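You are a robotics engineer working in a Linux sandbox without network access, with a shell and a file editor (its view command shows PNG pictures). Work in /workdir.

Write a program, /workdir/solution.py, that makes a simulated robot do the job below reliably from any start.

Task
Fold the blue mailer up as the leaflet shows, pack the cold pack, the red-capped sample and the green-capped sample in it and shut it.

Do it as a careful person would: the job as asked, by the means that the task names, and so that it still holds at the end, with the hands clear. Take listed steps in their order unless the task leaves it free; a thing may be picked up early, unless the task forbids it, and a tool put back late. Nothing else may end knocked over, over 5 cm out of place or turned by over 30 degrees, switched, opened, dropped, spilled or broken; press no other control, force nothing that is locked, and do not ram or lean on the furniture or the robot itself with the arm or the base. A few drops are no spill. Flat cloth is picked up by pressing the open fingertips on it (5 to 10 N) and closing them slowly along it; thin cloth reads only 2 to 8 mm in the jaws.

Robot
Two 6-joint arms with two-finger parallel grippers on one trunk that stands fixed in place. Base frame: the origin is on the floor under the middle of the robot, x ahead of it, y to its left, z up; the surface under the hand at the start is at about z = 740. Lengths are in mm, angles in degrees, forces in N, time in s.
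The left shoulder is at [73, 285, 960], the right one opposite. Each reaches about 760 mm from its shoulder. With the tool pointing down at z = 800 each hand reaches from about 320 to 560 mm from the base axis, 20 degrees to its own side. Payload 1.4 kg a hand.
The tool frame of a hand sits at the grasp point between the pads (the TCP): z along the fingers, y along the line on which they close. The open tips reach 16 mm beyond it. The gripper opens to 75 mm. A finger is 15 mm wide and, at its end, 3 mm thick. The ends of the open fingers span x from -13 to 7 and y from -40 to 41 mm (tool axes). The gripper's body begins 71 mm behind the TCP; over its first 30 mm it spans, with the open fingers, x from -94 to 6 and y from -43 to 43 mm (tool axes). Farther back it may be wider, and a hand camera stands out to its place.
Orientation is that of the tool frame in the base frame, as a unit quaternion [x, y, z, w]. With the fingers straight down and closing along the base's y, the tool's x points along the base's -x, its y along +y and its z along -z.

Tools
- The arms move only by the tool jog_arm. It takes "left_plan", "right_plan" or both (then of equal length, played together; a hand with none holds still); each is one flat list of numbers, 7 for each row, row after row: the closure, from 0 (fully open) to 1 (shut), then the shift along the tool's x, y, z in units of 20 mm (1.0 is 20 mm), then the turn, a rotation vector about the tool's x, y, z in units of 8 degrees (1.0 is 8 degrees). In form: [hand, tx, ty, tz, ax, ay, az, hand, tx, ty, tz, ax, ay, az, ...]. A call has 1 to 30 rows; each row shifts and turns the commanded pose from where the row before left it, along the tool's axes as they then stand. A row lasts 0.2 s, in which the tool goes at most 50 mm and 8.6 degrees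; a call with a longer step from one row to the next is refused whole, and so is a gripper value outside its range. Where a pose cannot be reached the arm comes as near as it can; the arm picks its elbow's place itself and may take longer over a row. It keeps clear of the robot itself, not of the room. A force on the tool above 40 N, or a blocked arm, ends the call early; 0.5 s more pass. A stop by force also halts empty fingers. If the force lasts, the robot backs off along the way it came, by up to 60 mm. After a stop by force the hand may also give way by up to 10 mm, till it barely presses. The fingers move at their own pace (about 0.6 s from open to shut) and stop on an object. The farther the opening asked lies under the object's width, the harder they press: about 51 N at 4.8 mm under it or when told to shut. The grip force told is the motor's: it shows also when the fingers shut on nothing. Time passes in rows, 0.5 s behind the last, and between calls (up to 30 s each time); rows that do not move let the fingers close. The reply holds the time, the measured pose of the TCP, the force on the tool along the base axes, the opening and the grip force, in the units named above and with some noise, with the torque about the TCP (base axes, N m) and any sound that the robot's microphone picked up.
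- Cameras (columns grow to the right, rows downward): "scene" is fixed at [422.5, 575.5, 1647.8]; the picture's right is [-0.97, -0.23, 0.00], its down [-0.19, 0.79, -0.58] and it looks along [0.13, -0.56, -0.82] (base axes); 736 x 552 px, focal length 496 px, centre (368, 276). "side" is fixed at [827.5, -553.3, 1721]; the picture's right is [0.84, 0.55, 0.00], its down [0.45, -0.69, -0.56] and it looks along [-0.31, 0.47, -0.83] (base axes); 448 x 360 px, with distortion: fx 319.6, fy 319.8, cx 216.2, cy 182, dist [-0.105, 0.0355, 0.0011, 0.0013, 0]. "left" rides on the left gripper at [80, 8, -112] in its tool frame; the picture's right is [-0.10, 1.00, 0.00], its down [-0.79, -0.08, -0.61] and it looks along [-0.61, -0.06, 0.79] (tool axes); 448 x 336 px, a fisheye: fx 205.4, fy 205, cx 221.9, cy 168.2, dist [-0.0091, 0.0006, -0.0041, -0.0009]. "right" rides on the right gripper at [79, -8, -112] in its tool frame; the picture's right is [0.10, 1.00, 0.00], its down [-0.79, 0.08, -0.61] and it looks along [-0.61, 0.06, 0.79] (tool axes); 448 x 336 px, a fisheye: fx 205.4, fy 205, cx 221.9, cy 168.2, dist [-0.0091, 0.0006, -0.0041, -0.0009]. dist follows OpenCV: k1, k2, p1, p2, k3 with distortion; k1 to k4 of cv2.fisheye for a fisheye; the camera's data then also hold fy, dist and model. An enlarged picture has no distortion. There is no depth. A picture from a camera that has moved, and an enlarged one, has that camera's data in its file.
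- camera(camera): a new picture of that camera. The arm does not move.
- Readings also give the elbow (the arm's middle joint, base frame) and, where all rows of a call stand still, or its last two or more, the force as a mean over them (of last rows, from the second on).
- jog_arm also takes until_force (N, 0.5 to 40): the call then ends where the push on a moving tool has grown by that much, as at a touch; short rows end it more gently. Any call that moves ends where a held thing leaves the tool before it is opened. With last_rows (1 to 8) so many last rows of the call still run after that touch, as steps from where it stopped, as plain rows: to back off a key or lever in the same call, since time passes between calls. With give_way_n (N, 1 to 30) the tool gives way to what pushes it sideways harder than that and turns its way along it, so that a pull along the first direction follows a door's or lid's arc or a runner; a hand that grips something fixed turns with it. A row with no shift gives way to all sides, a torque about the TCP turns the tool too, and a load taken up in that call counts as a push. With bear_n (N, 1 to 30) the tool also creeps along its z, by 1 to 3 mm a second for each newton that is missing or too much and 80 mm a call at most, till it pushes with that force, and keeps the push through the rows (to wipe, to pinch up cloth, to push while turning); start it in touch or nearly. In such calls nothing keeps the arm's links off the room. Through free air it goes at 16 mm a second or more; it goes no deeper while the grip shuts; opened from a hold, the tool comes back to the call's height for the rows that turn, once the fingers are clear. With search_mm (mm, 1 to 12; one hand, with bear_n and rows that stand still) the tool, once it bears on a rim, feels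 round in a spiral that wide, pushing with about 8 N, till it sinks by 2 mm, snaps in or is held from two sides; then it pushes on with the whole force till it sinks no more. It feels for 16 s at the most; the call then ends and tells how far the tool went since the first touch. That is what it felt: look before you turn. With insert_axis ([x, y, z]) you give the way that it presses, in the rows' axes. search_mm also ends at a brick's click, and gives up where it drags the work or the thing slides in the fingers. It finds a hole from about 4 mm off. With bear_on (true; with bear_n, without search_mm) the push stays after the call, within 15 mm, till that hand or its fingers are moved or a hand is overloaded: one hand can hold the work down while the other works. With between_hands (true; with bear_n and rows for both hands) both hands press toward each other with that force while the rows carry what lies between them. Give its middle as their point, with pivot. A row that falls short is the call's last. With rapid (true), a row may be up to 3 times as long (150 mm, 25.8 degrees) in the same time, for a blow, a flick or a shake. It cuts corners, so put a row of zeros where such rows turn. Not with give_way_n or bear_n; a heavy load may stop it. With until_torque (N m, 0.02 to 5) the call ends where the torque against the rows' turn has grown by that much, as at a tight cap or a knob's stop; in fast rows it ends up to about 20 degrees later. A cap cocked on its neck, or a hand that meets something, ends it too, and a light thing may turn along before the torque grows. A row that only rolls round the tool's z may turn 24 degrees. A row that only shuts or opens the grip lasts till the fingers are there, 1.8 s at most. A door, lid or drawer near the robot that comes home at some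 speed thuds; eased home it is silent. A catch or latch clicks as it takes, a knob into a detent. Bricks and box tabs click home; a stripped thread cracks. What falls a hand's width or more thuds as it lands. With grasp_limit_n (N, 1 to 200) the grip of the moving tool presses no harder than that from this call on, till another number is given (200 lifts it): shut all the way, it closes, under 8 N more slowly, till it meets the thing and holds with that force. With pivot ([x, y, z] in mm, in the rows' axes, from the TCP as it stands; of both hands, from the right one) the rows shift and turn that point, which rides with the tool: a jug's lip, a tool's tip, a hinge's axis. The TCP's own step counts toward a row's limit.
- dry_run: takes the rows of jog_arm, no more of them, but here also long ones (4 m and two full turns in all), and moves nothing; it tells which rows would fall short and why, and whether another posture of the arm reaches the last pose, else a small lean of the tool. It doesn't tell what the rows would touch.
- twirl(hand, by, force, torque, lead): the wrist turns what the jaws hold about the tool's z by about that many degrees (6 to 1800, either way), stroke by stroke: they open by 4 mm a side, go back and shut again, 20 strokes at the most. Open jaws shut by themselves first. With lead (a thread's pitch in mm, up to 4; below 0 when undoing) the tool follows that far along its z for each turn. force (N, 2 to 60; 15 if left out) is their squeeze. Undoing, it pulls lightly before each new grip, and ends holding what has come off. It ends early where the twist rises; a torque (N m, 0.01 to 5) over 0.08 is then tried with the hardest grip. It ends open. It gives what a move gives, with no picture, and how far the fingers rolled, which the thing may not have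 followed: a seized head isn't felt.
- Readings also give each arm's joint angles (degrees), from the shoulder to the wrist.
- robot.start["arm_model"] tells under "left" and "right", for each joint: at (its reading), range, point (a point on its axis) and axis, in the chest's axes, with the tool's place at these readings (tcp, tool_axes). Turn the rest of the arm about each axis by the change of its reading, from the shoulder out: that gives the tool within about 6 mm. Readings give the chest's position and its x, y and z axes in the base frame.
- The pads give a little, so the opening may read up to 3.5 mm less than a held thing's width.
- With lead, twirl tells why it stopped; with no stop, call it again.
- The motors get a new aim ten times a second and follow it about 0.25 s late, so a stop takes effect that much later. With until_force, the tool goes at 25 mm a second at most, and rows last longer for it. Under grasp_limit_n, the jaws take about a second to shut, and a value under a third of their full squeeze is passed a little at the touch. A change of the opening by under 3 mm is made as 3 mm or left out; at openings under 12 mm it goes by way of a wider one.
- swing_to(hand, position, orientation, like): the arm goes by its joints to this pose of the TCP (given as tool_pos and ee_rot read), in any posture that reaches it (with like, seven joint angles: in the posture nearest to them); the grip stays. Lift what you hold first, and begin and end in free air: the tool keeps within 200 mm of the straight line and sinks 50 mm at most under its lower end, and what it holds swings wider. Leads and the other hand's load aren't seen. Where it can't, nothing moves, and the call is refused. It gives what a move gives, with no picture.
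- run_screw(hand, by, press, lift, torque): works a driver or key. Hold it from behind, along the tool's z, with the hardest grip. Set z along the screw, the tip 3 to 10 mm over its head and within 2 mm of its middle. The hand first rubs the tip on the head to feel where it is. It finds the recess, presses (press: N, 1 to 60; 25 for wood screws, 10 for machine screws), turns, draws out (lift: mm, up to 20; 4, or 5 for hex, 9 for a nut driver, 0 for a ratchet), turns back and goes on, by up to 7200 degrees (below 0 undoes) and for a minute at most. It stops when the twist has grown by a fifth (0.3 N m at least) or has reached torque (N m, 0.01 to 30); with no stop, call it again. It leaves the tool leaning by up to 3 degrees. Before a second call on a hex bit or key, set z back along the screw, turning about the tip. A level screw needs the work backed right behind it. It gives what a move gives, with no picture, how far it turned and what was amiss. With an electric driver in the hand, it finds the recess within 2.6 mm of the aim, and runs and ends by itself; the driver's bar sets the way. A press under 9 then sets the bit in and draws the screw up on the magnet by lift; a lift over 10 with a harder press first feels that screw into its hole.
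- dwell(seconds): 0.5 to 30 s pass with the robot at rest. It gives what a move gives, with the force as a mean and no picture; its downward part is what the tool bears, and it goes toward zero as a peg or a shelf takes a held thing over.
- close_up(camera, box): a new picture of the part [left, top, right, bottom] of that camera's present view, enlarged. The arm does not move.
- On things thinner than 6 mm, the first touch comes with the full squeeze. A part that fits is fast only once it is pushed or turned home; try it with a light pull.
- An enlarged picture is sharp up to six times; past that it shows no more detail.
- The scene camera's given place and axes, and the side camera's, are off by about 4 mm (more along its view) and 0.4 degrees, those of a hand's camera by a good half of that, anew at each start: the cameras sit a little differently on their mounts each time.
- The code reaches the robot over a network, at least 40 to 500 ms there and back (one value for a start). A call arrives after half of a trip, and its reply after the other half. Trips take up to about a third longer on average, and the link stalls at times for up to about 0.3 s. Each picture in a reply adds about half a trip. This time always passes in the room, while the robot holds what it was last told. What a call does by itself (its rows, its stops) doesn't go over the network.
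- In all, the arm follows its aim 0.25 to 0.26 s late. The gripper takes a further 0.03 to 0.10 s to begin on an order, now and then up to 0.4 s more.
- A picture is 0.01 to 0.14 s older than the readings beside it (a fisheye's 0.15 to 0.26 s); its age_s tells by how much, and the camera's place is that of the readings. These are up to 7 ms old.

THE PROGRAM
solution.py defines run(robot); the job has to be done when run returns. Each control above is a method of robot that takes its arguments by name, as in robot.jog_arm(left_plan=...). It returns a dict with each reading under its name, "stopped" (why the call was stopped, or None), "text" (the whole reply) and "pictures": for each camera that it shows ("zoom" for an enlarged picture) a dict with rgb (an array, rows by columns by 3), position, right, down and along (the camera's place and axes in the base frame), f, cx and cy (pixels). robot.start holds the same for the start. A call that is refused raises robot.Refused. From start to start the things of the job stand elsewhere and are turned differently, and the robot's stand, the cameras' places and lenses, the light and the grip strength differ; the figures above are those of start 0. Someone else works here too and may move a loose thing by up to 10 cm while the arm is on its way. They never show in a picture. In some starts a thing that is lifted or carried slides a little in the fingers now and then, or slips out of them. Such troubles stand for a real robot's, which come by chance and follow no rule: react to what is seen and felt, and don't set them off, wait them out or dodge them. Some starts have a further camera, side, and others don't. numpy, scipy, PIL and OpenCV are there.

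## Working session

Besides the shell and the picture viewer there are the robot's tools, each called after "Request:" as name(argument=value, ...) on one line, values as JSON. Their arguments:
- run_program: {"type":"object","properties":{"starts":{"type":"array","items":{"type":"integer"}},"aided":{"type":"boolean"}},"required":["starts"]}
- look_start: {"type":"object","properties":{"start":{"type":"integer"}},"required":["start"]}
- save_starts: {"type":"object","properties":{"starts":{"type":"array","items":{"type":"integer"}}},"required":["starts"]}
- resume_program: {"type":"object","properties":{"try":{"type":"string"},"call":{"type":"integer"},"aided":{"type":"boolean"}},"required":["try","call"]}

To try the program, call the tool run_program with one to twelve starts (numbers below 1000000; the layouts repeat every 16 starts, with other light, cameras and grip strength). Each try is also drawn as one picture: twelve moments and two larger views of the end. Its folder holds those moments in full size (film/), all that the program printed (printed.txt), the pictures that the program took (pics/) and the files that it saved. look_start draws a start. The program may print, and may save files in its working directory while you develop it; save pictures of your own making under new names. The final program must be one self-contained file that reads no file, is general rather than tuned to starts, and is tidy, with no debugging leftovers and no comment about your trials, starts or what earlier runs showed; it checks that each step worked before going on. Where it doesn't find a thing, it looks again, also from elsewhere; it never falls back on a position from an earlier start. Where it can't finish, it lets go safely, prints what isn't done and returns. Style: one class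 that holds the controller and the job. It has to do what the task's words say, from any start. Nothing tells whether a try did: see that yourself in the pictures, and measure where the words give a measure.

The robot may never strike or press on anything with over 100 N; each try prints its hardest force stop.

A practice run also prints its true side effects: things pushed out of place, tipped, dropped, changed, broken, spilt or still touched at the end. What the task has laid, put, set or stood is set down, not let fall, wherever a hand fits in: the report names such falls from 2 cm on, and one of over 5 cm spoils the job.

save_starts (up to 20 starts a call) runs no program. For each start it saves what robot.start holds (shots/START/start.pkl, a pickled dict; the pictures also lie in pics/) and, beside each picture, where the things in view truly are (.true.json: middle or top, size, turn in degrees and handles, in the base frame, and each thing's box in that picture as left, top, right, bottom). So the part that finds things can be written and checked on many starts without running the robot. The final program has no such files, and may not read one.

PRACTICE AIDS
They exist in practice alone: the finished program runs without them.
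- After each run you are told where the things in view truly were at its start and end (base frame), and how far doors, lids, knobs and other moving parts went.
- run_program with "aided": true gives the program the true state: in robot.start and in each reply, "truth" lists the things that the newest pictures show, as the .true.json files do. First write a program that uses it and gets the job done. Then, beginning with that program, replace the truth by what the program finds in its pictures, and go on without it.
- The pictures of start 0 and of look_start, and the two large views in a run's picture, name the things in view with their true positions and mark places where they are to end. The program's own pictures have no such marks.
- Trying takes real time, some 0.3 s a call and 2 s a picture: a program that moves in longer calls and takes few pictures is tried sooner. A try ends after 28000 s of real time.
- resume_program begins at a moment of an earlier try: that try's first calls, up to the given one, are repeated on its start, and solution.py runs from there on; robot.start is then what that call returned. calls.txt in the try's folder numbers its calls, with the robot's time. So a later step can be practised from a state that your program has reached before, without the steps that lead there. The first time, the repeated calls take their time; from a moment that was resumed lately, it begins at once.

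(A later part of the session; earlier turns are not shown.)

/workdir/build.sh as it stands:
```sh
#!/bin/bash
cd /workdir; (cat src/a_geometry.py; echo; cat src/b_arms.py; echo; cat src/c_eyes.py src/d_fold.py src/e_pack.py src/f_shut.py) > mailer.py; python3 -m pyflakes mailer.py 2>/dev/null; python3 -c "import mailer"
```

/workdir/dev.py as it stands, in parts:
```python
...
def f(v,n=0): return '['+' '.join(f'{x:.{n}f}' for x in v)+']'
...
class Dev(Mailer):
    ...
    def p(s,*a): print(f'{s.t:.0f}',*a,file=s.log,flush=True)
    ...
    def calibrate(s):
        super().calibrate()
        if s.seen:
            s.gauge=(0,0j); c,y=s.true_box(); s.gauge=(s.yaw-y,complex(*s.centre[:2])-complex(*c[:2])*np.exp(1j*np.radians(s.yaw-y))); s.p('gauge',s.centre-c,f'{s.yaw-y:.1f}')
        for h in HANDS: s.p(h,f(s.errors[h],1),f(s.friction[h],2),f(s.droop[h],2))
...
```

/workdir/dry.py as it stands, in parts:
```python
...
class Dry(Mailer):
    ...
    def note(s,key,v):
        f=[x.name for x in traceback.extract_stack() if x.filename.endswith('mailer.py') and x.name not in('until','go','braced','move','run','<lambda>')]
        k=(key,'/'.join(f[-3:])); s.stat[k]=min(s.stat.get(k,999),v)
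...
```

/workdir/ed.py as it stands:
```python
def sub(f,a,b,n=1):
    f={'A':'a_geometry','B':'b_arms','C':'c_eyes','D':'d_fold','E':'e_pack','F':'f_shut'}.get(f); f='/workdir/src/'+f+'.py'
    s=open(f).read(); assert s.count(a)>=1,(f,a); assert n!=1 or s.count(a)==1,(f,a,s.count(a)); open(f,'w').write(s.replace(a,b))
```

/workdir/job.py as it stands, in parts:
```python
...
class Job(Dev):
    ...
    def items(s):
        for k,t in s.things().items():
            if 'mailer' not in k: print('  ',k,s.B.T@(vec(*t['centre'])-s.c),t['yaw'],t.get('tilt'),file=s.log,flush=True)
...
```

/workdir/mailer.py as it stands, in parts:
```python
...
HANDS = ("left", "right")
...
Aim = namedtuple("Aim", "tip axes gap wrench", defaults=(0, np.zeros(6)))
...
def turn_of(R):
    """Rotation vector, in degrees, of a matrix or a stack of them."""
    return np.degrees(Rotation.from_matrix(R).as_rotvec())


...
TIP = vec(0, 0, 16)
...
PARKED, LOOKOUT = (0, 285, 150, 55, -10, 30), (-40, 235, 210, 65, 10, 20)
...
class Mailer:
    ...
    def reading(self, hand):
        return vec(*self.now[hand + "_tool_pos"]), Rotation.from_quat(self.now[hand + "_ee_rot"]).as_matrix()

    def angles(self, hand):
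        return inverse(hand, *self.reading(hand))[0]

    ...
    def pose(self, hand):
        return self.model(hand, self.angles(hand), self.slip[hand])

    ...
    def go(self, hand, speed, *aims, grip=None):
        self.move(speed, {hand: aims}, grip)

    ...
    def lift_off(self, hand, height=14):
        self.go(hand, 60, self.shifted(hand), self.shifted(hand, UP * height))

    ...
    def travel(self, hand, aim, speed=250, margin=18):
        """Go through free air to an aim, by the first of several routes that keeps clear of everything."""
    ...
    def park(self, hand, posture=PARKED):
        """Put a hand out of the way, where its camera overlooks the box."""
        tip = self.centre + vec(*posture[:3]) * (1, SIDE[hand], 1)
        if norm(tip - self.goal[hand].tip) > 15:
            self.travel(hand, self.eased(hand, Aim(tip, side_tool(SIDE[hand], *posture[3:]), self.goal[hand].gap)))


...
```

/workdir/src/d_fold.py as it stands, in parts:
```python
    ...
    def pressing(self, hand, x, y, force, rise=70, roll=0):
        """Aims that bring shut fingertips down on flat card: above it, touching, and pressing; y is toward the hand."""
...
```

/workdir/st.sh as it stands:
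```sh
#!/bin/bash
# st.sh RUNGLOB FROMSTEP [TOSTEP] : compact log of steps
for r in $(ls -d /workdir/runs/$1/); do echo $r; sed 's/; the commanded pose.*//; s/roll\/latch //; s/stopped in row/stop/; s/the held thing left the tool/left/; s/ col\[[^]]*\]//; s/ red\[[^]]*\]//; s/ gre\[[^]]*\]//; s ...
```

```bash
cd /workdir && V=XXXX ./st.sh '114_start242' 6 8 | grep -E '>>| r\[|====' | cut -c1-150 | head -90
```

```text
670 ==== 6 roll the inner walls
680 roll_sides/roll l[8 99 94] e[-2 -1 -2] g60 F[-0 -2 -1] r[30 -90 48] e[-10 0 -7] g2 F[0 1 -5] lo=90 lt=11 li=30 box[388 -66 741 2 0]
686 roll_sides/roll l[10 83 21] e[-0 3 1] g41 F[0 -2 -1] r[30 -90 48] e[-10 1 -7] g2 F[0 2 -5] lt=17 li=132
689 >> stop 2 (left hand): left
691 l[17 90 19] e[7 2 9] g25 r[32 -91 48] e[-9 -0 -7] g2 F[0 2 -5] lt=36 li=128
697 >> stop 1 (left hand): left
699 l[16 96 17] e[6 1 3] g9 F[0 0 -8] r[33 -91 48] e[-8 -1 -7] g2 F[0 2 -5] lt=60 li=119
727 >> stop 1 (left hand): left
728 l[15 97 16] e[5 2 2] g9 F[0 0 -8] r[33 -90 48] e[-7 -0 -7] g2 F[0 2 -5]
736 >> heard: click, click
749 roll_sides/let_go r[3 -90 80] e[-3 1 -4] g44 box[390 -70 742 3 0]
753 park/travel r[-9 -285 150] e[4 -1 -0] g44 F=88
758 roll/travel r[6 -205 57] e[-4 4 -2] g29 box[389 -72 742 3 0]
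762 roll_sides/roll r[2 -97 91] e[-8 4 -5] g60 F[0 2 -1] l[13 85 16] e[0 -7 2] g9 F[-0 -1 0] rfe=90 ro=90 rt=15 ri=36 box[384 -79 743 2 1]
768 roll_sides/roll r[8 -82 19] e[-2 -2 -1] g43 F[-0 2 -1] l[13 89 15] e[0 -3 1] g9 F[-0 -2 0] rt=100 ri=49 box[385 -74 741 2 0]
770 roll_sides/roll r[11 -84 14] e[1 -4 4] g38 ri=57
772 r[12 -88 14] e[2 -1 4] g27 rt=90 ri=75
774 r[12 -92 16] e[2 1 6] g16 rt=72 ri=101 box[386 -72 742 2 0]
776 r[11 -92 15] e[1 1 1] g16 F[0 0 -8]
778 >> stop 1 (right hand): left
780 >> heard: click, click
780 l[13 91 15] e[1 -1 1] g9 F[-0 -2 0] r[12 -97 15] e[2 -2 1] g8 F[0 0 -8] rt=81
780 r[12 -97 15] e[2 -2 1] g8 F[0 0 -8]
785 >> right hand OOR: row 10 (row 10: the arm would meet the robot's body; short by 9.0 mm and 2.0 degrees)
790 >> right hand OOR: row 12 (row 12: the arm would meet the robot's body; short by 9.0 mm and 2.0 degrees)
794 >> right hand OOR: row 12 (row 12: the arm would meet the robot's body; short by 9.0 mm and 2.0 degrees)
799 >> right hand OOR: row 12 (row 12: the arm would meet the robot's body; short by 8.0 mm and 1.0 degrees)
800 r[13 -99 15] e[0 0 0] g14 lt=87 li=93 rt=91 ri=89 box[385 -75 742 2 0]
800 r[13 -99 15] e[0 0 0] g14
800 r[13 -99 15] e[0 0 0] g14
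800 r[13 -99 15] e[0 0 0] g14
804 r[12 -97 15] e[2 -4 1] g14
812 roll_sides/let_go r[-63 -98 96] e[-10 -4 -8] g30 box[382 -76 741 3 0]
819 park/travel r[-20 -286 142] e[-3 -2 -8] g30
819 ==== 7 pack the three things
876 find/travel r[-100 -301 135] e[-6 0 -5] g74
880 pick/travel r[-131 -298 54] e[-6 -1 -3] g74
882 pick/travel r[-136 -294 34] e[-11 -0 -3] g66
884 stow/pick r[-136 -295 4] e[-11 -1 -3] g66
886 stow/pick r[-136 -294 4] e[-11 -0 -3] g46
892 stow/pick r[-131 -289 4] e[-12 2 -3] g46
894 pick/let_go r[-127 -311 45] e[-7 -2 -3] g66
901 find/travel r[-101 -298 136] e[-1 -2 -4] g75
908 pick/travel r[-148 -295 53] e[-11 -0 -4] g75
911 pick/travel r[-147 -295 34] e[-10 -0 -3] g65
913 stow/pick r[-149 -295 4] e[-12 -0 -3] g65
917 stow/pick r[-147 -296 3] e[-10 -1 -4] g17
922 pick/let_go r[-144 -277 45] e[-7 -2 -2] g66
928 find/travel r[-117 -304 135] e[-4 -1 -5] g75
935 pick/travel r[-158 -306 54] e[-11 -2 -3] g75
938 pick/travel r[-158 -303 34] e[-10 -1 -3] g66
940 stow/pick r[-160 -304 4] e[-13 -2 -3] g66
944 stow/pick r[-159 -304 3] e[-11 -2 -4] g17
948 pick/let_go r[-155 -288 47] e[-8 -7 -0] g66
954 find/travel r[-126 -312 135] e[-4 -2 -5] g75
961 pick/travel r[-168 -310 54] e[-8 -1 -3] g75
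965 pick/travel r[-167 -306 36] e[-7 -3 -1] g66
966 stow/pick r[-171 -303 6] e[-11 -0 -1] g66
971 stow/pick r[-171 -302 5] e[-11 1 -2] g17
976 pick/let_go r[-166 -325 46] e[-6 -4 -2] g66
983 find/travel r[-142 -312 136] e[-7 -0 -4] g73
989 pick/travel r[-181 -307 57] e[-9 -1 0] g73
996 draw_in/travel r[-177 -313 45] e[-4 -4 5] g0
1000 pick/draw_in r[-92 -289 13] e[3 1 -7] g0 F[2 1 -6]
1003 draw_in/lift_off r[-102 -289 47] e[-8 1 -3] g0
1006 find/travel r[-67 -291 137] e[-3 3 -3] g75
1012 pick/travel r[-148 -312 56] e[-9 -1 -1] g75
1015 pick/travel r[-148 -312 36] e[-9 -1 -1] g66
1017 stow/pick r[-151 -311 6] e[-11 -1 -1] g66
1020 stow/pick r[-151 -312 5] e[-12 -1 -2] g47
1022 stow/pick r[-146 -311 43] e[-7 -0 -0] g47
1028 stow/put r[-23 -158 38] e[-19 7 -8] g47
1030 stow/put r[-19 -158 93] e[-15 7 -9] g47
1032 stow/put r[-28 -32 93] e[-24 5 -9] g47
1034 stow/put r[-28 -33 27] e[-24 4 -9] g47
1037 stow/put r[-21 -49 12] e[-17 7 -3] g47 box[377 -76 741 2 0]
1038 stow/put r[-21 -49 11] e[-17 7 -4] g52
1041 stow/put r[-24 -48 27] e[-20 4 -8] g52
1043 stow/put r[-23 -32 102] e[-19 5 -8] g52
1050 in_box/travel r[-32 -95 113] e[-17 5 -7] g0
1056 find/travel r[23 -344 134] e[-2 7 -6] g75
1059 pick/travel r[-14 -345 52] e[-7 5 -5] g75
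1062 pick/travel r[-14 -344 31] e[-8 6 -6] g67
1064 stow/pick r[-17 -346 3] e[-10 4 -4] g67
1066 stow/pick r[-16 -346 3] e[-9 4 -4] g46
1069 stow/pick r[-13 -346 38] e[-7 4 -5] g46
1072 stow/put r[-21 -160 40] e[-17 5 -6] g46
1075 stow/put r[-18 -159 95] e[-14 6 -7] g46
1077 stow/put r[-27 4 95] e[-23 4 -7] g46
1079 stow/put r[-29 2 28] e[-25 2 -8] g46 box[375 -75 741 2 0]
```

```bash
cd /workdir && V=XXXX ./st.sh '114_start255' 6 8 | grep -E '>>| l\[|====' | cut -c1-150 | head -90
```

```text
684 ==== 6 roll the inner walls
694 roll_sides/roll r[7 -97 95] e[-3 3 -0] g60 F[0 2 -1] l[35 93 52] e[-1 0 -2] g2 F[-0 -1 -5] ro=90 rt=10 ri=28
700 roll_sides/roll r[7 -79 21] e[-3 0 1] g41 F[0 2 -1] l[34 93 52] e[-1 0 -2] g2 F[-0 -2 -5] rfe=90 rt=15 ri=134 box[395 60 741 0 0]
706 >> stop 1 (right hand): left
707 l[35 93 52] e[-1 1 -2] g2 F[-0 -2 -5] r[13 -93 17] e[3 0 7] g13 rt=53 ri=122
731 >> heard: click, click
747 roll_sides/let_go l[1 92 82] e[-1 -1 -2] g44
752 park/travel l[0 286 147] e[1 1 -3] g44 F=88
757 roll/travel l[9 206 64] e[-1 0 -0] g32
761 roll_sides/roll l[6 98 93] e[-4 -2 -2] g60 F[0 -2 -1] r[10 -86 15] e[1 7 1] g9 F[-0 1 0] lfe=90 lo=90 lt=14 li=32 box[393 69 744 1 1]
767 roll_sides/roll l[9 82 20] e[-1 2 0] g42 F[-0 -2 -1] r[10 -90 15] e[1 2 1] g9 F[0 2 0] lt=100 li=49 box[393 64 742 1 0]
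769 roll_sides/roll l[12 84 14] e[2 3 4] g39 li=56
771 >> stop 2 (left hand): left
772 l[13 88 14] e[3 0 4] g25 r[10 -93 15] e[1 0 1] g9 F[0 2 0] lt=87 li=78 box[394 61 742 1 0]
772 l[13 88 14] e[3 0 4] g25
774 l[13 91 16] e[3 -3 6] g15 lt=71 li=103
776 l[13 92 15] e[3 -2 1] g15 F[0 0 -8]
779 >> stop 1 (left hand): left
781 l[13 94 15] e[3 -0 1] g10 F[0 0 -8] r[11 -93 15] e[1 -0 1] g9 F[0 2 0] lt=69 li=110
781 l[13 94 15] e[3 -0 1] g10 F[0 0 -8]
785 l[6 97 9] e[-4 2 -5] g10 F[0 0 -26] N[2 -0 25]
790 l[5 96 9] e[-5 3 -5] g14 F[0 0 -26] N[0 2 24]
796 l[5 97 10] e[-5 2 -4] g10 F[0 0 -26] N[2 -1 26]
801 l[5 97 8] e[-5 4 -6] g14 F[0 0 -26] N[1 2 25]
807 l[12 96 15] e[2 3 1] g14 F[0 0 -8]
810 l[12 97 16] e[2 2 2] g10 F[0 0 -8]
814 >> left hand OOR: row 9 (row 9: the arm would meet the robot's body; short by 3.0 mm and 1.0 degrees)
814 >> heard: click, click
818 >> left hand OOR: row 11 (row 11: the arm would meet the robot's body; short by 5.0 mm and 1.0 degrees)
823 >> left hand OOR: row 11 (row 11: the arm would meet the robot's body; short by 6.0 mm and 1.0 degrees)
827 >> left hand OOR: row 11 (row 11: the arm would meet the robot's body; short by 5.0 mm and 1.0 degrees)
828 l[13 97 14] e[0 0 0] g9 lt=91 li=89 box[394 63 742 0 0]
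828 l[13 97 14] e[0 0 0] g9
828 l[13 97 14] e[0 0 0] g9
828 l[13 97 14] e[0 0 0] g9
835 >> left hand OOR: row 11 (row 11: the arm would meet the robot's body; short by 4.0 mm and 1.0 degrees)
840 >> left hand OOR: row 11 (row 11: the arm would meet the robot's body; short by 5.0 mm and 1.0 degrees)
844 >> left hand OOR: row 11 (row 11: the arm would meet the robot's body; short by 5.0 mm and 1.0 degrees)
849 >> left hand OOR: row 12 (row 12: the arm would meet the robot's body; short by 10.0 mm and 2.0 degrees)
850 l[13 98 14] e[0 0 0] g13
850 l[13 98 14] e[0 0 0] g13
850 l[13 98 14] e[0 0 0] g13
850 l[13 98 14] e[0 0 0] g13
854 l[13 97 14] e[3 3 0] g14
858 roll_sides/let_go l[-60 97 95] e[-7 4 -9] g30 box[390 69 743 1 1]
870 park/travel l[-3 287 143] e[-3 2 -7] g30
870 ==== 7 pack the three things
878 find/travel l[6 415 132] e[-3 2 -8] g75
885 pick/travel l[-25 407 47] e[-9 1 -10] g75
888 pick/travel l[-25 407 28] e[-10 1 -9] g72
890 stow/pick l[-24 408 4] e[-9 3 -3] g71
893 stow/pick l[-20 410 4] e[-4 5 -3] g52
896 stow/pick l[-24 407 33] e[-9 2 -10] g52
901 stow/put l[-17 169 34] e[-13 4 -12] g52
904 stow/put l[-13 167 89] e[-9 2 -13] g52
907 stow/put l[-12 38 91] e[-8 3 -11] g52
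909 stow/put l[-14 38 27] e[-10 3 -9] g52
911 stow/put l[-10 54 12] e[-6 1 -4] g52
913 stow/put l[-9 53 13] e[-5 0 -2] g57 box[389 71 741 0 0]
916 stow/put l[-13 53 24] e[-9 4 -11] g57
918 stow/put l[-11 37 99] e[-7 2 -11] g57
925 in_box/travel l[-19 100 113] e[-4 0 -7] g0
931 park/travel l[-2 287 142] e[-5 2 -8] g0
1033 ==== 8 fold the wings
1039 approach/travel l[60 168 174] e[-2 2 -10] g36
1049 fold_wings/take l[59 139 141] e[-4 3 -9] g36 r[63 -134 152] e[1 2 1] g36
1052 take/pinch l[59 138 138] e[-3 2 -12] g2 r[63 -134 148] e[0 2 -2] g2 box[387 71 741 2 0]
1057 fold_wings l[61 139 139] e[-3 3 -11] g2 r[61 -133 149] e[-3 3 -2] g2 lid=-2 box[462 -20 742 0 0]
1066 fold_wings l[13 85 141] e[-3 0 -10] g2 r[15 -84 149] e[-2 0 -2] g2 lw=95 rw=92 box[464 -17 742 -2 0]
1069 fold_wings l[-28 86 90] e[-5 4 -11] g2 F[0 0 -1] r[-25 -78 100] e[-2 4 -1] g2 F[0 0 -1] rw=98 rt=88 box[461 -15 742 1 0]
```

```bash
cd /workdir && cat > drift.py <<'X'
import sys,glob,re,numpy as np
for r in sorted(sum((glob.glob(f'runs/{g}/log.txt') for g in sys.argv[1:]),[])):
    step=0; E={}; ev=[]
    for l in open(r):
        w=l.split()
        if len(w)>2 and w[1]=='====': step=int(w[2])
        if '>>' in l and ('out of reach' in l or 'stopped' in l):
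            ev.append(f"{step}{'O' if 'out of reach' in l else 'F' if 'force' in l else 's'}{'l' if 'left hand' in l else 'r'}")
        if 'travel' in l and 'F[' not in l and '>>' not in l and 'FAIL' not in l:
            for h,e in re.findall(r' ([lr])\[[^]]*\] e\[([^]]*)\]',l): E.setdefault((h,step),[]).append(np.linalg.norm([float(x) for x in e.split()]))
    from collections import Counter
    print(r.split('/')[1],' | '.join(h+' '+' '.join(f"{np.median(E[h,k]):.0f}" if (h,k) in E else '-' for k in range(1,12)) for h in 'lr'),' '.join(f'{k}x{v}' if v>1 else k for k,v in Counter(ev).items()))
X
python3 drift.py '114_*' '112_*' '103_*'
```

```text
103_start206 l 1 2 2 2 3 1 2 1 2 - 5 | r 3 3 3 5 4 1 1 2 2 2 2 6srx2 6sl
103_start208 l 2 1 2 4 5 2 2 4 4 - 4 | r 1 2 2 3 4 4 5 2 3 4 4 6slx2
103_start210 l 2 2 2 2 2 1 2 0 2 - 1 | r 3 1 2 3 3 2 1 2 2 3 3 6sl 6sr
103_start211 l 1 2 3 2 3 3 3 2 4 - 5 | r 3 2 2 2 2 2 2 1 0 2 3 6slx2 6srx2
103_start213 l 2 1 2 2 2 4 3 2 3 - 4 | r 1 2 2 2 4 3 2 2 2 2 4 6slx2 6sr
103_start217 l 2 2 3 4 2 1 - - - - - | r 3 2 2 1 3 4 - - - - - 6sr
112_start213 l 2 1 2 3 3 2 2 1 2 - 3 | r 2 2 2 3 2 2 2 3 4 3 3 6sl 6sr
112_start217 l 1 2 2 2 5 1 1 1 1 - 1 | r 1 2 2 1 2 2 1 1 2 3 2 6sr 6sl
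112_start225 l 2 2 3 3 1 1 2 3 4 - 4 | r 2 1 2 4 2 1 1 1 2 1 2 6sr 6sl
112_start227 l 2 1 2 2 3 3 3 2 3 - 5 | r 3 2 2 3 4 2 3 1 2 3 4 6slx2 6srx2
112_start228 l 2 3 2 2 2 3 2 1 2 - 3 | r 1 2 2 2 3 4 1 1 3 2 2 6srx2 6sl
112_start231 l 3 2 3 3 3 2 2 1 2 - 2 | r 2 1 2 2 3 2 3 1 2 3 2 6srx2 6sl
112_start232 l 3 2 3 3 4 4 5 1 1 - 3 | r 2 3 2 4 4 2 3 3 2 5 5 6srx2 6Or 7sr
112_start233 l 2 2 2 2 2 1 1 0 3 - 2 | r 3 2 4 2 3 2 2 2 2 2 2 6sr 6slx2
114_start240 l 1 1 3 2 2 2 4 2 3 - 3 | r 2 2 2 4 4 3 7 5 4 4 5 6slx2 6srx2
114_start241 l 5 3 3 5 4 3 3 4 5 8 - | r 4 3 3 3 3 3 2 2 4 6 - 6sr 6sl
114_start242 l 1 2 3 4 2 3 4 3 1 - - | r 2 2 3 4 5 6 9 15 1 - - 4Fl 6slx3 6sr 6Orx4 9Orx2
114_start244 l 2 1 2 2 2 3 2 2 3 - 2 | r 1 1 2 2 2 2 2 1 3 3 3 6srx3 6slx4
114_start245 l 2 2 2 2 2 3 2 1 1 - 0 | r 2 2 2 2 4 2 2 1 2 1 3 6slx2 6srx2
114_start246 l 1 2 2 2 2 3 2 1 2 - 2 | r 2 1 2 2 2 3 3 2 2 3 3 6srx2 6sl
114_start250 l 5 3 3 4 3 2 2 2 3 - 5 | r 1 1 3 3 2 3 3 2 4 3 4 6srx3 6sl
114_start251 l 3 3 3 4 2 5 2 0 3 - 2 | r 3 2 4 3 3 2 3 1 2 5 3 6srx2 6slx3
114_start252 l 1 2 2 1 1 2 2 1 1 - 2 | r 3 2 3 4 3 2 2 2 2 3 3 6sl 6srx2
114_start253 l 2 3 3 2 4 2 3 1 5 - 3 | r 2 2 3 3 6 2 2 1 3 2 2 6slx2 6srx2
114_start254 l 2 2 2 5 3 3 4 2 3 - 5 | r 2 2 2 2 2 2 1 2 2 3 6 6srx2 6slx2
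114_start255 l 2 2 2 2 2 3 10 10 18 - - | r 2 2 2 1 2 3 3 1 2 - - 6sr 6slx2 6Olx8
```

```bash
cd /workdir && for r in runs/11[24]_* runs/10[0-3]_* runs/09[4-9]_*; do [ -f $r/log.txt ] && echo "$(basename $r) $(grep 'anchor/press' $r/log.txt | grep -v travel | sed 's/.*anchor\/press l//; s/ g.*F\[[^ ]* [^ ]* / /; s/\] [a-zA-Z]*=.*//; s/ box.*//' | tr '\n' '|')"; done | cut -c1-170; cat xa.py
```

```text
112_start213 [44 93 75] e[0 2 -3] -12]|
112_start217 [45 93 74] e[1 2 -5] -12]|
112_start225 [42 93 75] e[-2 2 -4] -12]|
112_start227 [42 93 75] e[-2 1 -3] -12]|
112_start228 [43 94 75] e[-1 2 -4] -12]|
112_start231 [45 95 75] e[1 3 -3] -12]|
112_start232 [45 94 75] e[1 2 -4] -12]|
112_start233 [44 93 74] e[-0 2 -5] -12]|
114_start240 [42 94 74] e[-2 2 -4] -12] red[450 -79 751 -174 0]|
114_start241 [41 99 73] e[-3 8 -5] -12]|
114_start242 
114_start244 [43 93 76] e[-1 1 -3] -12]|
114_start245 [42 94 76] e[-2 2 -3] -12]|
114_start246 [44 92 74] e[-0 0 -4] -12]|
114_start250 [43 93 76] e[-1 2 -3] -12]|
114_start251 [43 93 74] e[-1 2 -4] -12]|
114_start252 [42 93 74] e[-2 2 -5] -12]|
114_start253 [42 92 75] e[-2 1 -4] -12]|
114_start254 [40 92 73] e[-4 0 -5] -12]|
114_start255 [7 123 6] e[-37 32 -73] -12]|[12 121 11] e[-32 30 -68] -12]|[11 121 10] e[-33 30 -69] -12]|
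100_start117 
100_start203 
100_start204 
100_start207 
100_start209 
100_start210 
100_start217 
100_start218 
101_start203 [44 93 74] e[0 2 -5] -16|
101_start209 [42 93 74] e[-2 1 -5] -16|
101_start212 [41 94 74] e[-3 2 -5] -16]|
101_start215 [44 95 74] e[-0 3 -4] -16|
101_start216 [43 94 72] e[-1 3 -6] -16]|
101_start218 [44 95 74] e[0 3 -4] -16]|
102_start212 
103_start206 [41 94 72] e[-3 2 -6] -16] red[467 -83 751 -178 0]|
103_start208 [44 94 73] e[-0 2 -5] -16]|
103_start210 [44 94 72] e[0 2 -6] -16]|
103_start211 [41 94 73] e[-3 2 -5] -16]|
103_start213 [41 93 74] e[-3 1 -4] -16]|[41 92 74] e[-3 1 -4] -16]|
103_start217 
094_start11 [40 93 73] e[-4 2 -6] -16|
094_start7 [43 94 74] e[-1 3 -4] -16] gre[450 -14 751 -178 0]|
094_start8 
094_start9 [42 93 73] e[-2 1 -6] -16]|
095_start0 [43 95 74] e[-1 3 -5] -16]|
095_start12 [44 93 72] e[0 1 -6] -16]|
095_start13 [45 92 73] e[1 1 -6] -16]|
095_start15 
097_start15 [44 92 73] e[-0 1 -6] -16]|
097_start19 [46 94 74] e[2 3 -4] -16]|
097_start20 [43 94 74] e[-1 3 -5] -16|
097_start26 [44 93 75] e[0 1 -3] -16]|
from dev import *
class XA(Dev):
    Y,F,RISE=91.5,16,40
    def anchor(self, hand):
        R = side_tool(SIDE[hand], self.RISE, pitch=10)
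        def on_wall(y, up, force=0):
            return self.at((44, y * SIDE[hand], 76 + extent(R, UP) + up), R, force=-force * UP)
        self.travel(hand, on_wall(115, 18)); Y=self.Y
        self.go(hand, 40, on_wall(100, 10), on_wall(98, 5), on_wall(Y, 3), on_wall(Y, 0), on_wall(Y, 0, self.F))
    def park(s,hand,*a): raise RuntimeError('stop')
```

```bash
cd /workdir && for r in runs/11[24]_*; do echo "$(basename $r) $(awk '$2=="===="{k=$3} k>=9' $r/log.txt | grep -o ' l\[[^]]*\] e\[[^]]*\] g[0-9]* F\[[^]]* -12\]' | sed 's/ l\[//; s/\].*//' | awk '{printf "%s,%s ",$2,$3}')"; done | cut -c1-190; grep -E 'cal |left \[|right \[|gauge' runs/114_start241/log.txt; V=XXX ./st.sh 114_start241 9 9 | grep -E 'anchor|press|LOOK'
```

```text
112_start213 93,75 94,75 91,75 88,75 88,74 89,75 89,74 89,74 89,74 89,74 88,74 88,74 88,74 89,74 
112_start217 93,74 94,74 92,73 90,73 90,73 91,73 91,73 90,73 90,73 90,73 89,73 89,73 89,73 91,73 
112_start225 93,75 93,75 92,75 90,75 91,75 90,75 90,75 90,75 90,74 90,74 88,74 88,74 89,74 91,74 
112_start227 93,75 93,75 91,75 88,74 88,74 90,74 90,74 89,75 89,74 89,74 89,74 89,74 89,74 90,74 
112_start228 94,75 95,74 93,74 88,74 88,74 91,74 90,74 90,74 90,74 90,74 89,74 89,74 89,74 91,75 
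112_start231 95,75 94,75 92,75 88,75 88,75 90,75 89,75 89,75 89,75 89,75 90,75 88,74 88,75 90,74 
112_start232 94,75 94,75 93,75 90,74 90,74 90,74 90,74 89,74 89,74 89,74 88,74 88,74 88,74 90,74 
112_start233 93,74 94,74 92,73 91,73 91,73 92,73 91,73 91,73 91,72 91,72 90,72 90,72 90,73 92,73 
114_start240 94,74 93,74 92,74 88,74 89,73 90,74 89,74 89,74 88,74 88,74 88,74 88,74 88,74 89,74 
114_start241 99,73 99,73 119,16 
114_start242 
114_start244 93,76 92,76 91,75 89,75 90,75 90,75 89,75 90,75 89,75 89,75 88,75 88,75 89,75 90,75 
114_start245 94,76 94,76 93,76 88,75 89,75 90,75 90,76 90,75 90,75 90,75 89,75 89,75 89,75 91,75 
114_start246 92,74 92,74 91,74 89,74 90,74 92,74 91,74 91,73 90,73 90,73 90,73 90,73 90,73 92,74 
114_start250 93,76 95,76 93,75 90,75 90,75 90,75 90,75 90,75 90,75 90,75 89,75 89,75 89,75 91,75 
114_start251 93,74 93,74 92,74 90,74 90,73 92,73 91,74 91,74 91,73 91,73 90,73 90,73 90,73 92,73 
114_start252 93,74 94,74 92,74 89,73 90,73 90,73 90,73 90,73 90,73 90,73 89,73 89,73 89,73 91,73 
114_start253 92,75 93,74 91,74 90,74 90,73 91,74 90,74 90,74 90,74 90,74 89,74 89,74 89,73 91,74 
114_start254 92,73 93,73 92,73 86,73 87,73 89,73 88,73 88,73 88,72 87,72 87,72 87,72 87,72 89,73 
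114_start255 123,6 121,11 121,10 
11 cal [1, 0] 0.01 [337.3  82.8 740. ] -5.2
24 cal [4, 0] 0.50 [326.7  82.1 740. ] -7.2
66 cal [12, 0] 0.69 [326.5  82.2 740. ] -7.3
69 cal [12, 1] 0.66 [340.4  97.9 740. ] -3.6
82 cal [12, 4] 0.74 [339.8  99.  740. ] -4.4
125 cal [12, 11] 0.87 [339.5  98.8 740. ] -4.6
125 gauge [ 2.8 13.1  0. ] 2.2
125 left [3.1 0.5 0.4 0.8 -1.8 1.9 1.5 2.0 3.4 0.2 -0.9 -0.3 0.0 0.4 -2.5 -0.1 -0.3 0.0 0.3 0.2 0.0 0.1] [0.19 0.52 0.46 0.60 0.54 0.40] [-0.03 0.24 -0.15 -0.19 0.02 -0.00]
125 right [1.2 0.1 -0.8 -3.7 1.9 4.0 -1.5 -2.0 -0.4 -0.3 -0.3 0.2 4.1 -0.5 -6.9 -0.1 -0.2 0.0 0.3 0.1 0.1 0.0] [0.24 0.69 0.40 0.46 0.65 0.42] [0.08 -0.06 0.00 -0.12 -0.06 0.03]
929 LOOK crease_lid/take/approach [0.82] d[0.4 -0.5] 0.7 lt 84/90
945 LOOK crease_lid [0.81] d[3.0 -0.8] 0.4 lid 40/40 lt 83/89
950 LOOK crease_lid [0.68 0.68 0.68 0.68] d[1.3 -2.5] -0.4 lid 69/71
956 press/travel l[42 118 91] e[-2 3 -5] g0
959 anchor/press l[41 99 73] e[-3 8 -5] g0 F[0 0 -12]
979 LOOK crease_lid/bend [0.13 0.40 0.94] d[1.8 0.1] 0.0 lid 35/34 tuck 18/18 lt 83/90
```

```bash
cd /workdir
cat > /tmp/e.py <<'X'
import sys; sys.path.insert(0,'/workdir')
from ed import sub
sub('B','''        for hand in HANDS:
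            self.settle(hand, 75)
            (p, R), picture = self.reading(hand), robot.start["pictures"][hand]
            self.mount[hand] = (R.T @ (picture["position"] - p) - TIP,
                                R.T @ np.array([picture[axis] for axis in ("right", "down", "along")]).T)
''','''        for hand in HANDS:
            (p, R), picture = self.reading(hand), robot.start["pictures"][hand]
            self.mount[hand] = (R.T @ (picture["position"] - p) - TIP,
                                R.T @ np.array([picture[axis] for axis in ("right", "down", "along")]).T)
        for hand in HANDS:
            self.settle(hand, 75)
''')
sub('B','''    def settle(self, hand, gap):
        """Take the measured pose for the commanded one, as the robot does after a stop."""
        self.command[hand], self.wanted[hand], self.slip[hand] = self.reading(hand), self.angles(hand), np.zeros(6)
        self.goal[hand] = Aim(*self.pose(hand), gap)

    def renew_command(self, hand):
        """After a row that fell short the commanded pose is unknown: have it set to the measured one."""
        self.now = self.robot.swing_to(hand=hand, position=self.now[hand + "_tool_pos"], orientation=self.now[hand + "_ee_rot"],
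                                       like=self.now[hand + "_joint angles"])
''','''    def note(self, reply):
        self.now = reply
        self.sounds += "".join(re.findall("heard:.*", reply["text"]))

    def settle(self, hand, gap):
        """Rows count from the commanded pose, which is unknown at first and after a stop: have it set to the measured one."""
        self.command[hand], self.wanted[hand], self.slip[hand] = self.reading(hand), self.angles(hand), np.zeros(6)
        self.goal[hand] = Aim(*self.pose(hand), gap)
        with suppress(self.robot.Refused):
            self.note(self.robot.swing_to(hand=hand, position=self.now[hand + "_tool_pos"],
                                          orientation=self.now[hand + "_ee_rot"], like=self.now[hand + "_joint angles"]))
''')
sub('B','''            self.now = self.robot.jog_arm(**call, **({"grasp_limit_n": grip} if grip else {}))
            self.sounds += "".join(re.findall("heard:.*", self.now["text"]))
''','''            self.note(self.robot.jog_arm(**call, **({"grasp_limit_n": grip} if grip else {})))
''')
sub('B','''                    if not stopped:
                        self.renew_command(hand)
''','')
sub('B','''        self.now = self.robot.dwell(seconds=seconds)
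        self.sounds += "".join(re.findall("heard:.*", self.now["text"]))
''','''        self.note(self.robot.dwell(seconds=seconds))
''')
sub('B','''            self.lift_off(hand)
        start, best''','''            self.lift_off(hand)
        if norm(self.pose(hand)[0] - self.goal[hand].tip) > 7:
            self.settle(hand, self.goal[hand].gap)
        start, best''')
X
python3 /tmp/e.py && ./build.sh && cat > solution.py <<'X'
import sys; sys.path.insert(0,'/workdir')
from dev import *
class S(Dev):
    def settle(s,hand,gap):
        a=s.reading(hand); c=s.command.get(hand); super().settle(hand,gap); b=s.reading(hand)
        s.p('settle',hand,f(b[0]-a[0],1),f(turn_of(b[1]@a[1].T),2),s.now['text'][:200].replace('\n',' '))
def run(robot):
    s=S(robot); s.trust=False
    s.calibrate()
    for h in HANDS:
        for F in (25,):
            A=s.pressing(h,0,60,F); s.travel(h,A[0]); s.go(h,30,*A); s.settle(h,0); s.lift_off(h); s.travel(h,A[0]); s.park(h); s.park(h,LOOKOUT); s.park(h)
X
```

```text
(no output)
```

Request:
run_program(starts=[241,250], aided=true)

```text
start 241: the program ran to its end; ended at 162 s after 74 calls; force stops 0; side effects: none; picture: runs/115_start241/film.png
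truly, at the start (base frame, mm): blue mailer middle [337.0, 86.0, 741.0], turned -97.0 degrees; cold pack middle [350.0, 490.0, 748.0], turned 12.0 degrees; blue mailer inside top [341.0, 85.0, 743.0], turned -97.0 degrees; red-capped sample middle [312.0, -253.0, 748.0], turned -87.0 degrees; green-capped sample middle [413.0, -283.0, 748.0], turned 36.0 degrees; blue mailer left front ear middle [255.0, 219.0, 741.0], turned to -0.0 degrees (shut 90.0, open 0.0); blue mailer front wall middle [240.0, 97.0, 741.0], turned to 0.0 degrees (shut 90.0, open 0.0); blue mailer left outer wall middle [353.0, 220.0, 741.0], turned to 0.0 degrees (shut 90.0, open 0.0); blue mailer left wall top middle [357.0, 259.0, 741.0], turned to 0.0 degrees (shut 90.0, open 0.0); blue mailer right front ear middle [226.0, -24.0, 741.0], turned to -0.0 degrees (shut 90.0, open 0.0); blue mailer right wall top middle [316.0, -88.0, 741.0], turned to 0.0 degrees (shut 90.0, open 0.0); blue mailer right outer wall middle [321.0, -48.0, 741.0], turned to 0.0 degrees (shut 90.0, open 0.0); blue mailer right inner wall middle [311.0, -127.0, 741.0], turned to 0.0 degrees (shut 90.0, open 0.0); blue mailer left back ear middle [447.0, 196.0, 741.0], turned to 0.0 degrees (shut 90.0, open 0.0); blue mailer left inner wall middle [362.0, 298.0, 741.0], turned to 0.0 degrees (shut 90.0, open 0.0); blue mailer back wall middle [434.0, 74.0, 741.0], turned to -0.0 degrees (shut 90.0, open 0.0)
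truly, at the end (base frame, mm): blue mailer middle [336.0, 86.0, 741.0], turned -97.0 degrees; cold pack middle [350.0, 490.0, 748.0], turned 12.0 degrees; blue mailer inside top [340.0, 85.0, 743.0], turned -97.0 degrees; red-capped sample middle [312.0, -253.0, 748.0], turned -87.0 degrees; green-capped sample middle [413.0, -283.0, 748.0], turned 36.0 degrees; blue mailer right inner wall middle [311.0, -127.0, 742.0], turned to -0.0 degrees (shut 90.0, open 0.0); blue mailer left inner wall middle [362.0, 298.0, 742.0], turned to -0.0 degrees (shut 90.0, open 0.0); blue mailer right wall top middle [316.0, -88.0, 742.0], turned to -0.0 degrees (shut 90.0, open 0.0); blue mailer left wall top middle [357.0, 259.0, 742.0], turned to -0.0 degrees (shut 90.0, open 0.0); blue mailer right outer wall middle [320.0, -48.0, 742.0], turned to 0.0 degrees (shut 90.0, open 0.0); blue mailer left outer wall middle [352.0, 220.0, 742.0], turned to 0.0 degrees (shut 90.0, open 0.0); blue mailer left front ear middle [255.0, 219.0, 742.0], turned to 0.0 degrees (shut 90.0, open 0.0); blue mailer right back ear middle [418.0, -48.0, 742.0], turned to 0.0 degrees (shut 90.0, open 0.0); blue mailer right front ear middle [226.0, -25.0, 742.0], turned to 0.0 degrees (shut 90.0, open 0.0); blue mailer left back ear middle [447.0, 196.0, 742.0], turned to 0.0 degrees (shut 90.0, open 0.0); blue mailer right lid wing middle [516.0, -51.0, 742.0], turned to 0.0 degrees (shut 90.0, open 0.0)
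truly, parts that move: blue mailer left front ear turns from 90 (shut) to 0 (open) degrees: -0 at the start, -0 to -0 on the way, 0 at the end; blue mailer front wall turns from 90 (shut) to 0 (open) degrees: 0 at the start, 0 to 0 on the way, 0 at the end; blue mailer left outer wall turns from 90 (shut) to 0 (open) degrees: 0 at the start, 0 to 0 on the way, 0 at the end; blue mailer left wall top turns from 90 (shut) to 0 (open) degrees: 0 at the start, 0 to 0 on the way, -0 at the end; blue mailer right front ear turns from 90 (shut) to 0 (open) degrees: -0 at the start, -0 to -0 on the way, 0 at the end; blue mailer right wall top turns from 90 (shut) to 0 (open) degrees: 0 at the start, 0 to 0 on the way, -0 at the end; blue mailer right outer wall turns from 90 (shut) to 0 (open) degrees: 0 at the start, 0 to 0 on the way, 0 at the end; blue mailer right inner wall turns from 90 (shut) to 0 (open) degrees: 0 at the start, 0 to 0 on the way, -0 at the end

start 250: the program ran to its end; ended at 167 s after 74 calls; force stops 0; side effects: none; picture: runs/115_start250/film.png
truly, at the start (base frame, mm): blue mailer middle [349.0, 61.0, 741.0], turned -90.0 degrees; cold pack middle [339.0, 470.0, 748.0], turned 175.0 degrees; blue mailer inside top [353.0, 61.0, 743.0], turned -90.0 degrees; red-capped sample middle [285.0, -261.0, 748.0], turned -137.0 degrees; green-capped sample middle [402.0, -340.0, 748.0], turned -95.0 degrees; blue mailer right inner wall middle [349.0, -153.0, 741.0], turned to 0.0 degrees (shut 90.0, open 0.0); blue mailer right wall top middle [349.0, -114.0, 741.0], turned to 0.0 degrees (shut 90.0, open 0.0); blue mailer left front ear middle [252.0, 184.0, 741.0], turned to -0.0 degrees (shut 90.0, open 0.0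); blue mailer left outer wall middle [349.0, 196.0, 741.0], turned to 0.0 degrees (shut 90.0, open 0.0); blue mailer right outer wall middle [349.0, -74.0, 741.0], turned to 0.0 degrees (shut 90.0, open 0.0); blue mailer right front ear middle [252.0, -62.0, 741.0], turned to -0.0 degrees (shut 90.0, open 0.0); blue mailer front wall middle [251.0, 61.0, 741.0], turned to 0.0 degrees (shut 90.0, open 0.0); blue mailer left wall top middle [349.0, 236.0, 741.0], turned to 0.0 degrees (shut 90.0, open 0.0); blue mailer left inner wall middle [349.0, 275.0, 741.0], turned to 0.0 degrees (shut 90.0, open 0.0); blue mailer left back ear middle [446.0, 184.0, 741.0], turned to 0.0 degrees (shut 90.0, open 0.0); blue mailer right back ear middle [446.0, -61.0, 741.0], turned to 0.0 degrees (shut 90.0, open 0.0)
truly, at the end (base frame, mm): blue mailer middle [349.0, 61.0, 742.0], turned -90.0 degrees; cold pack middle [339.0, 470.0, 748.0], turned 175.0 degrees; blue mailer inside top [353.0, 61.0, 743.0], turned -90.0 degrees; red-capped sample middle [285.0, -261.0, 748.0], turned -137.0 degrees; green-capped sample middle [402.0, -340.0, 748.0], turned -95.0 degrees; blue mailer left inner wall middle [349.0, 275.0, 742.0], turned to -0.0 degrees (shut 90.0, open 0.0); blue mailer right inner wall middle [349.0, -153.0, 742.0], turned to -0.0 degrees (shut 90.0, open 0.0); blue mailer left wall top middle [349.0, 236.0, 742.0], turned to -0.0 degrees (shut 90.0, open 0.0); blue mailer right wall top middle [349.0, -114.0, 742.0], turned to -0.0 degrees (shut 90.0, open 0.0); blue mailer left outer wall middle [349.0, 196.0, 742.0], turned to 0.0 degrees (shut 90.0, open 0.0); blue mailer right outer wall middle [349.0, -74.0, 742.0], turned to 0.0 degrees (shut 90.0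, open 0.0); blue mailer left front ear middle [252.0, 184.0, 742.0], turned to 0.0 degrees (shut 90.0, open 0.0); blue mailer right front ear middle [252.0, -62.0, 742.0], turned to 0.0 degrees (shut 90.0, open 0.0); blue mailer right back ear middle [445.0, -62.0, 742.0], turned to 0.0 degrees (shut 90.0, open 0.0); blue mailer left back ear middle [445.0, 184.0, 742.0], turned to 0.0 degrees (shut 90.0, open 0.0); blue mailer right lid wing middle [543.0, -53.0, 742.0], turned to 0.0 degrees (shut 90.0, open 0.0)
truly, parts that move: blue mailer right inner wall turns from 90 (shut) to 0 (open) degrees: 0 at the start, 0 to 0 on the way, -0 at the end; blue mailer right wall top turns from 90 (shut) to 0 (open) degrees: 0 at the start, 0 to 0 on the way, -0 at the end; blue mailer left front ear turns from 90 (shut) to 0 (open) degrees: -0 at the start, -0 to -0 on the way, 0 at the end; blue mailer left outer wall turns from 90 (shut) to 0 (open) degrees: 0 at the start, 0 to 0 on the way, 0 at the end; blue mailer right outer wall turns from 90 (shut) to 0 (open) degrees: 0 at the start, 0 to 0 on the way, 0 at the end; blue mailer right front ear turns from 90 (shut) to 0 (open) degrees: -0 at the start, -0 to -0 on the way, 0 at the end; blue mailer front wall turns from 90 (shut) to 0 (open) degrees: 0 at the start, 0 to 0 on the way, 0 at the end; blue mailer left wall top turns from 90 (shut) to 0 (open) degrees: 0 at the start, 0 to 0 on the way, -0 at the end
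```

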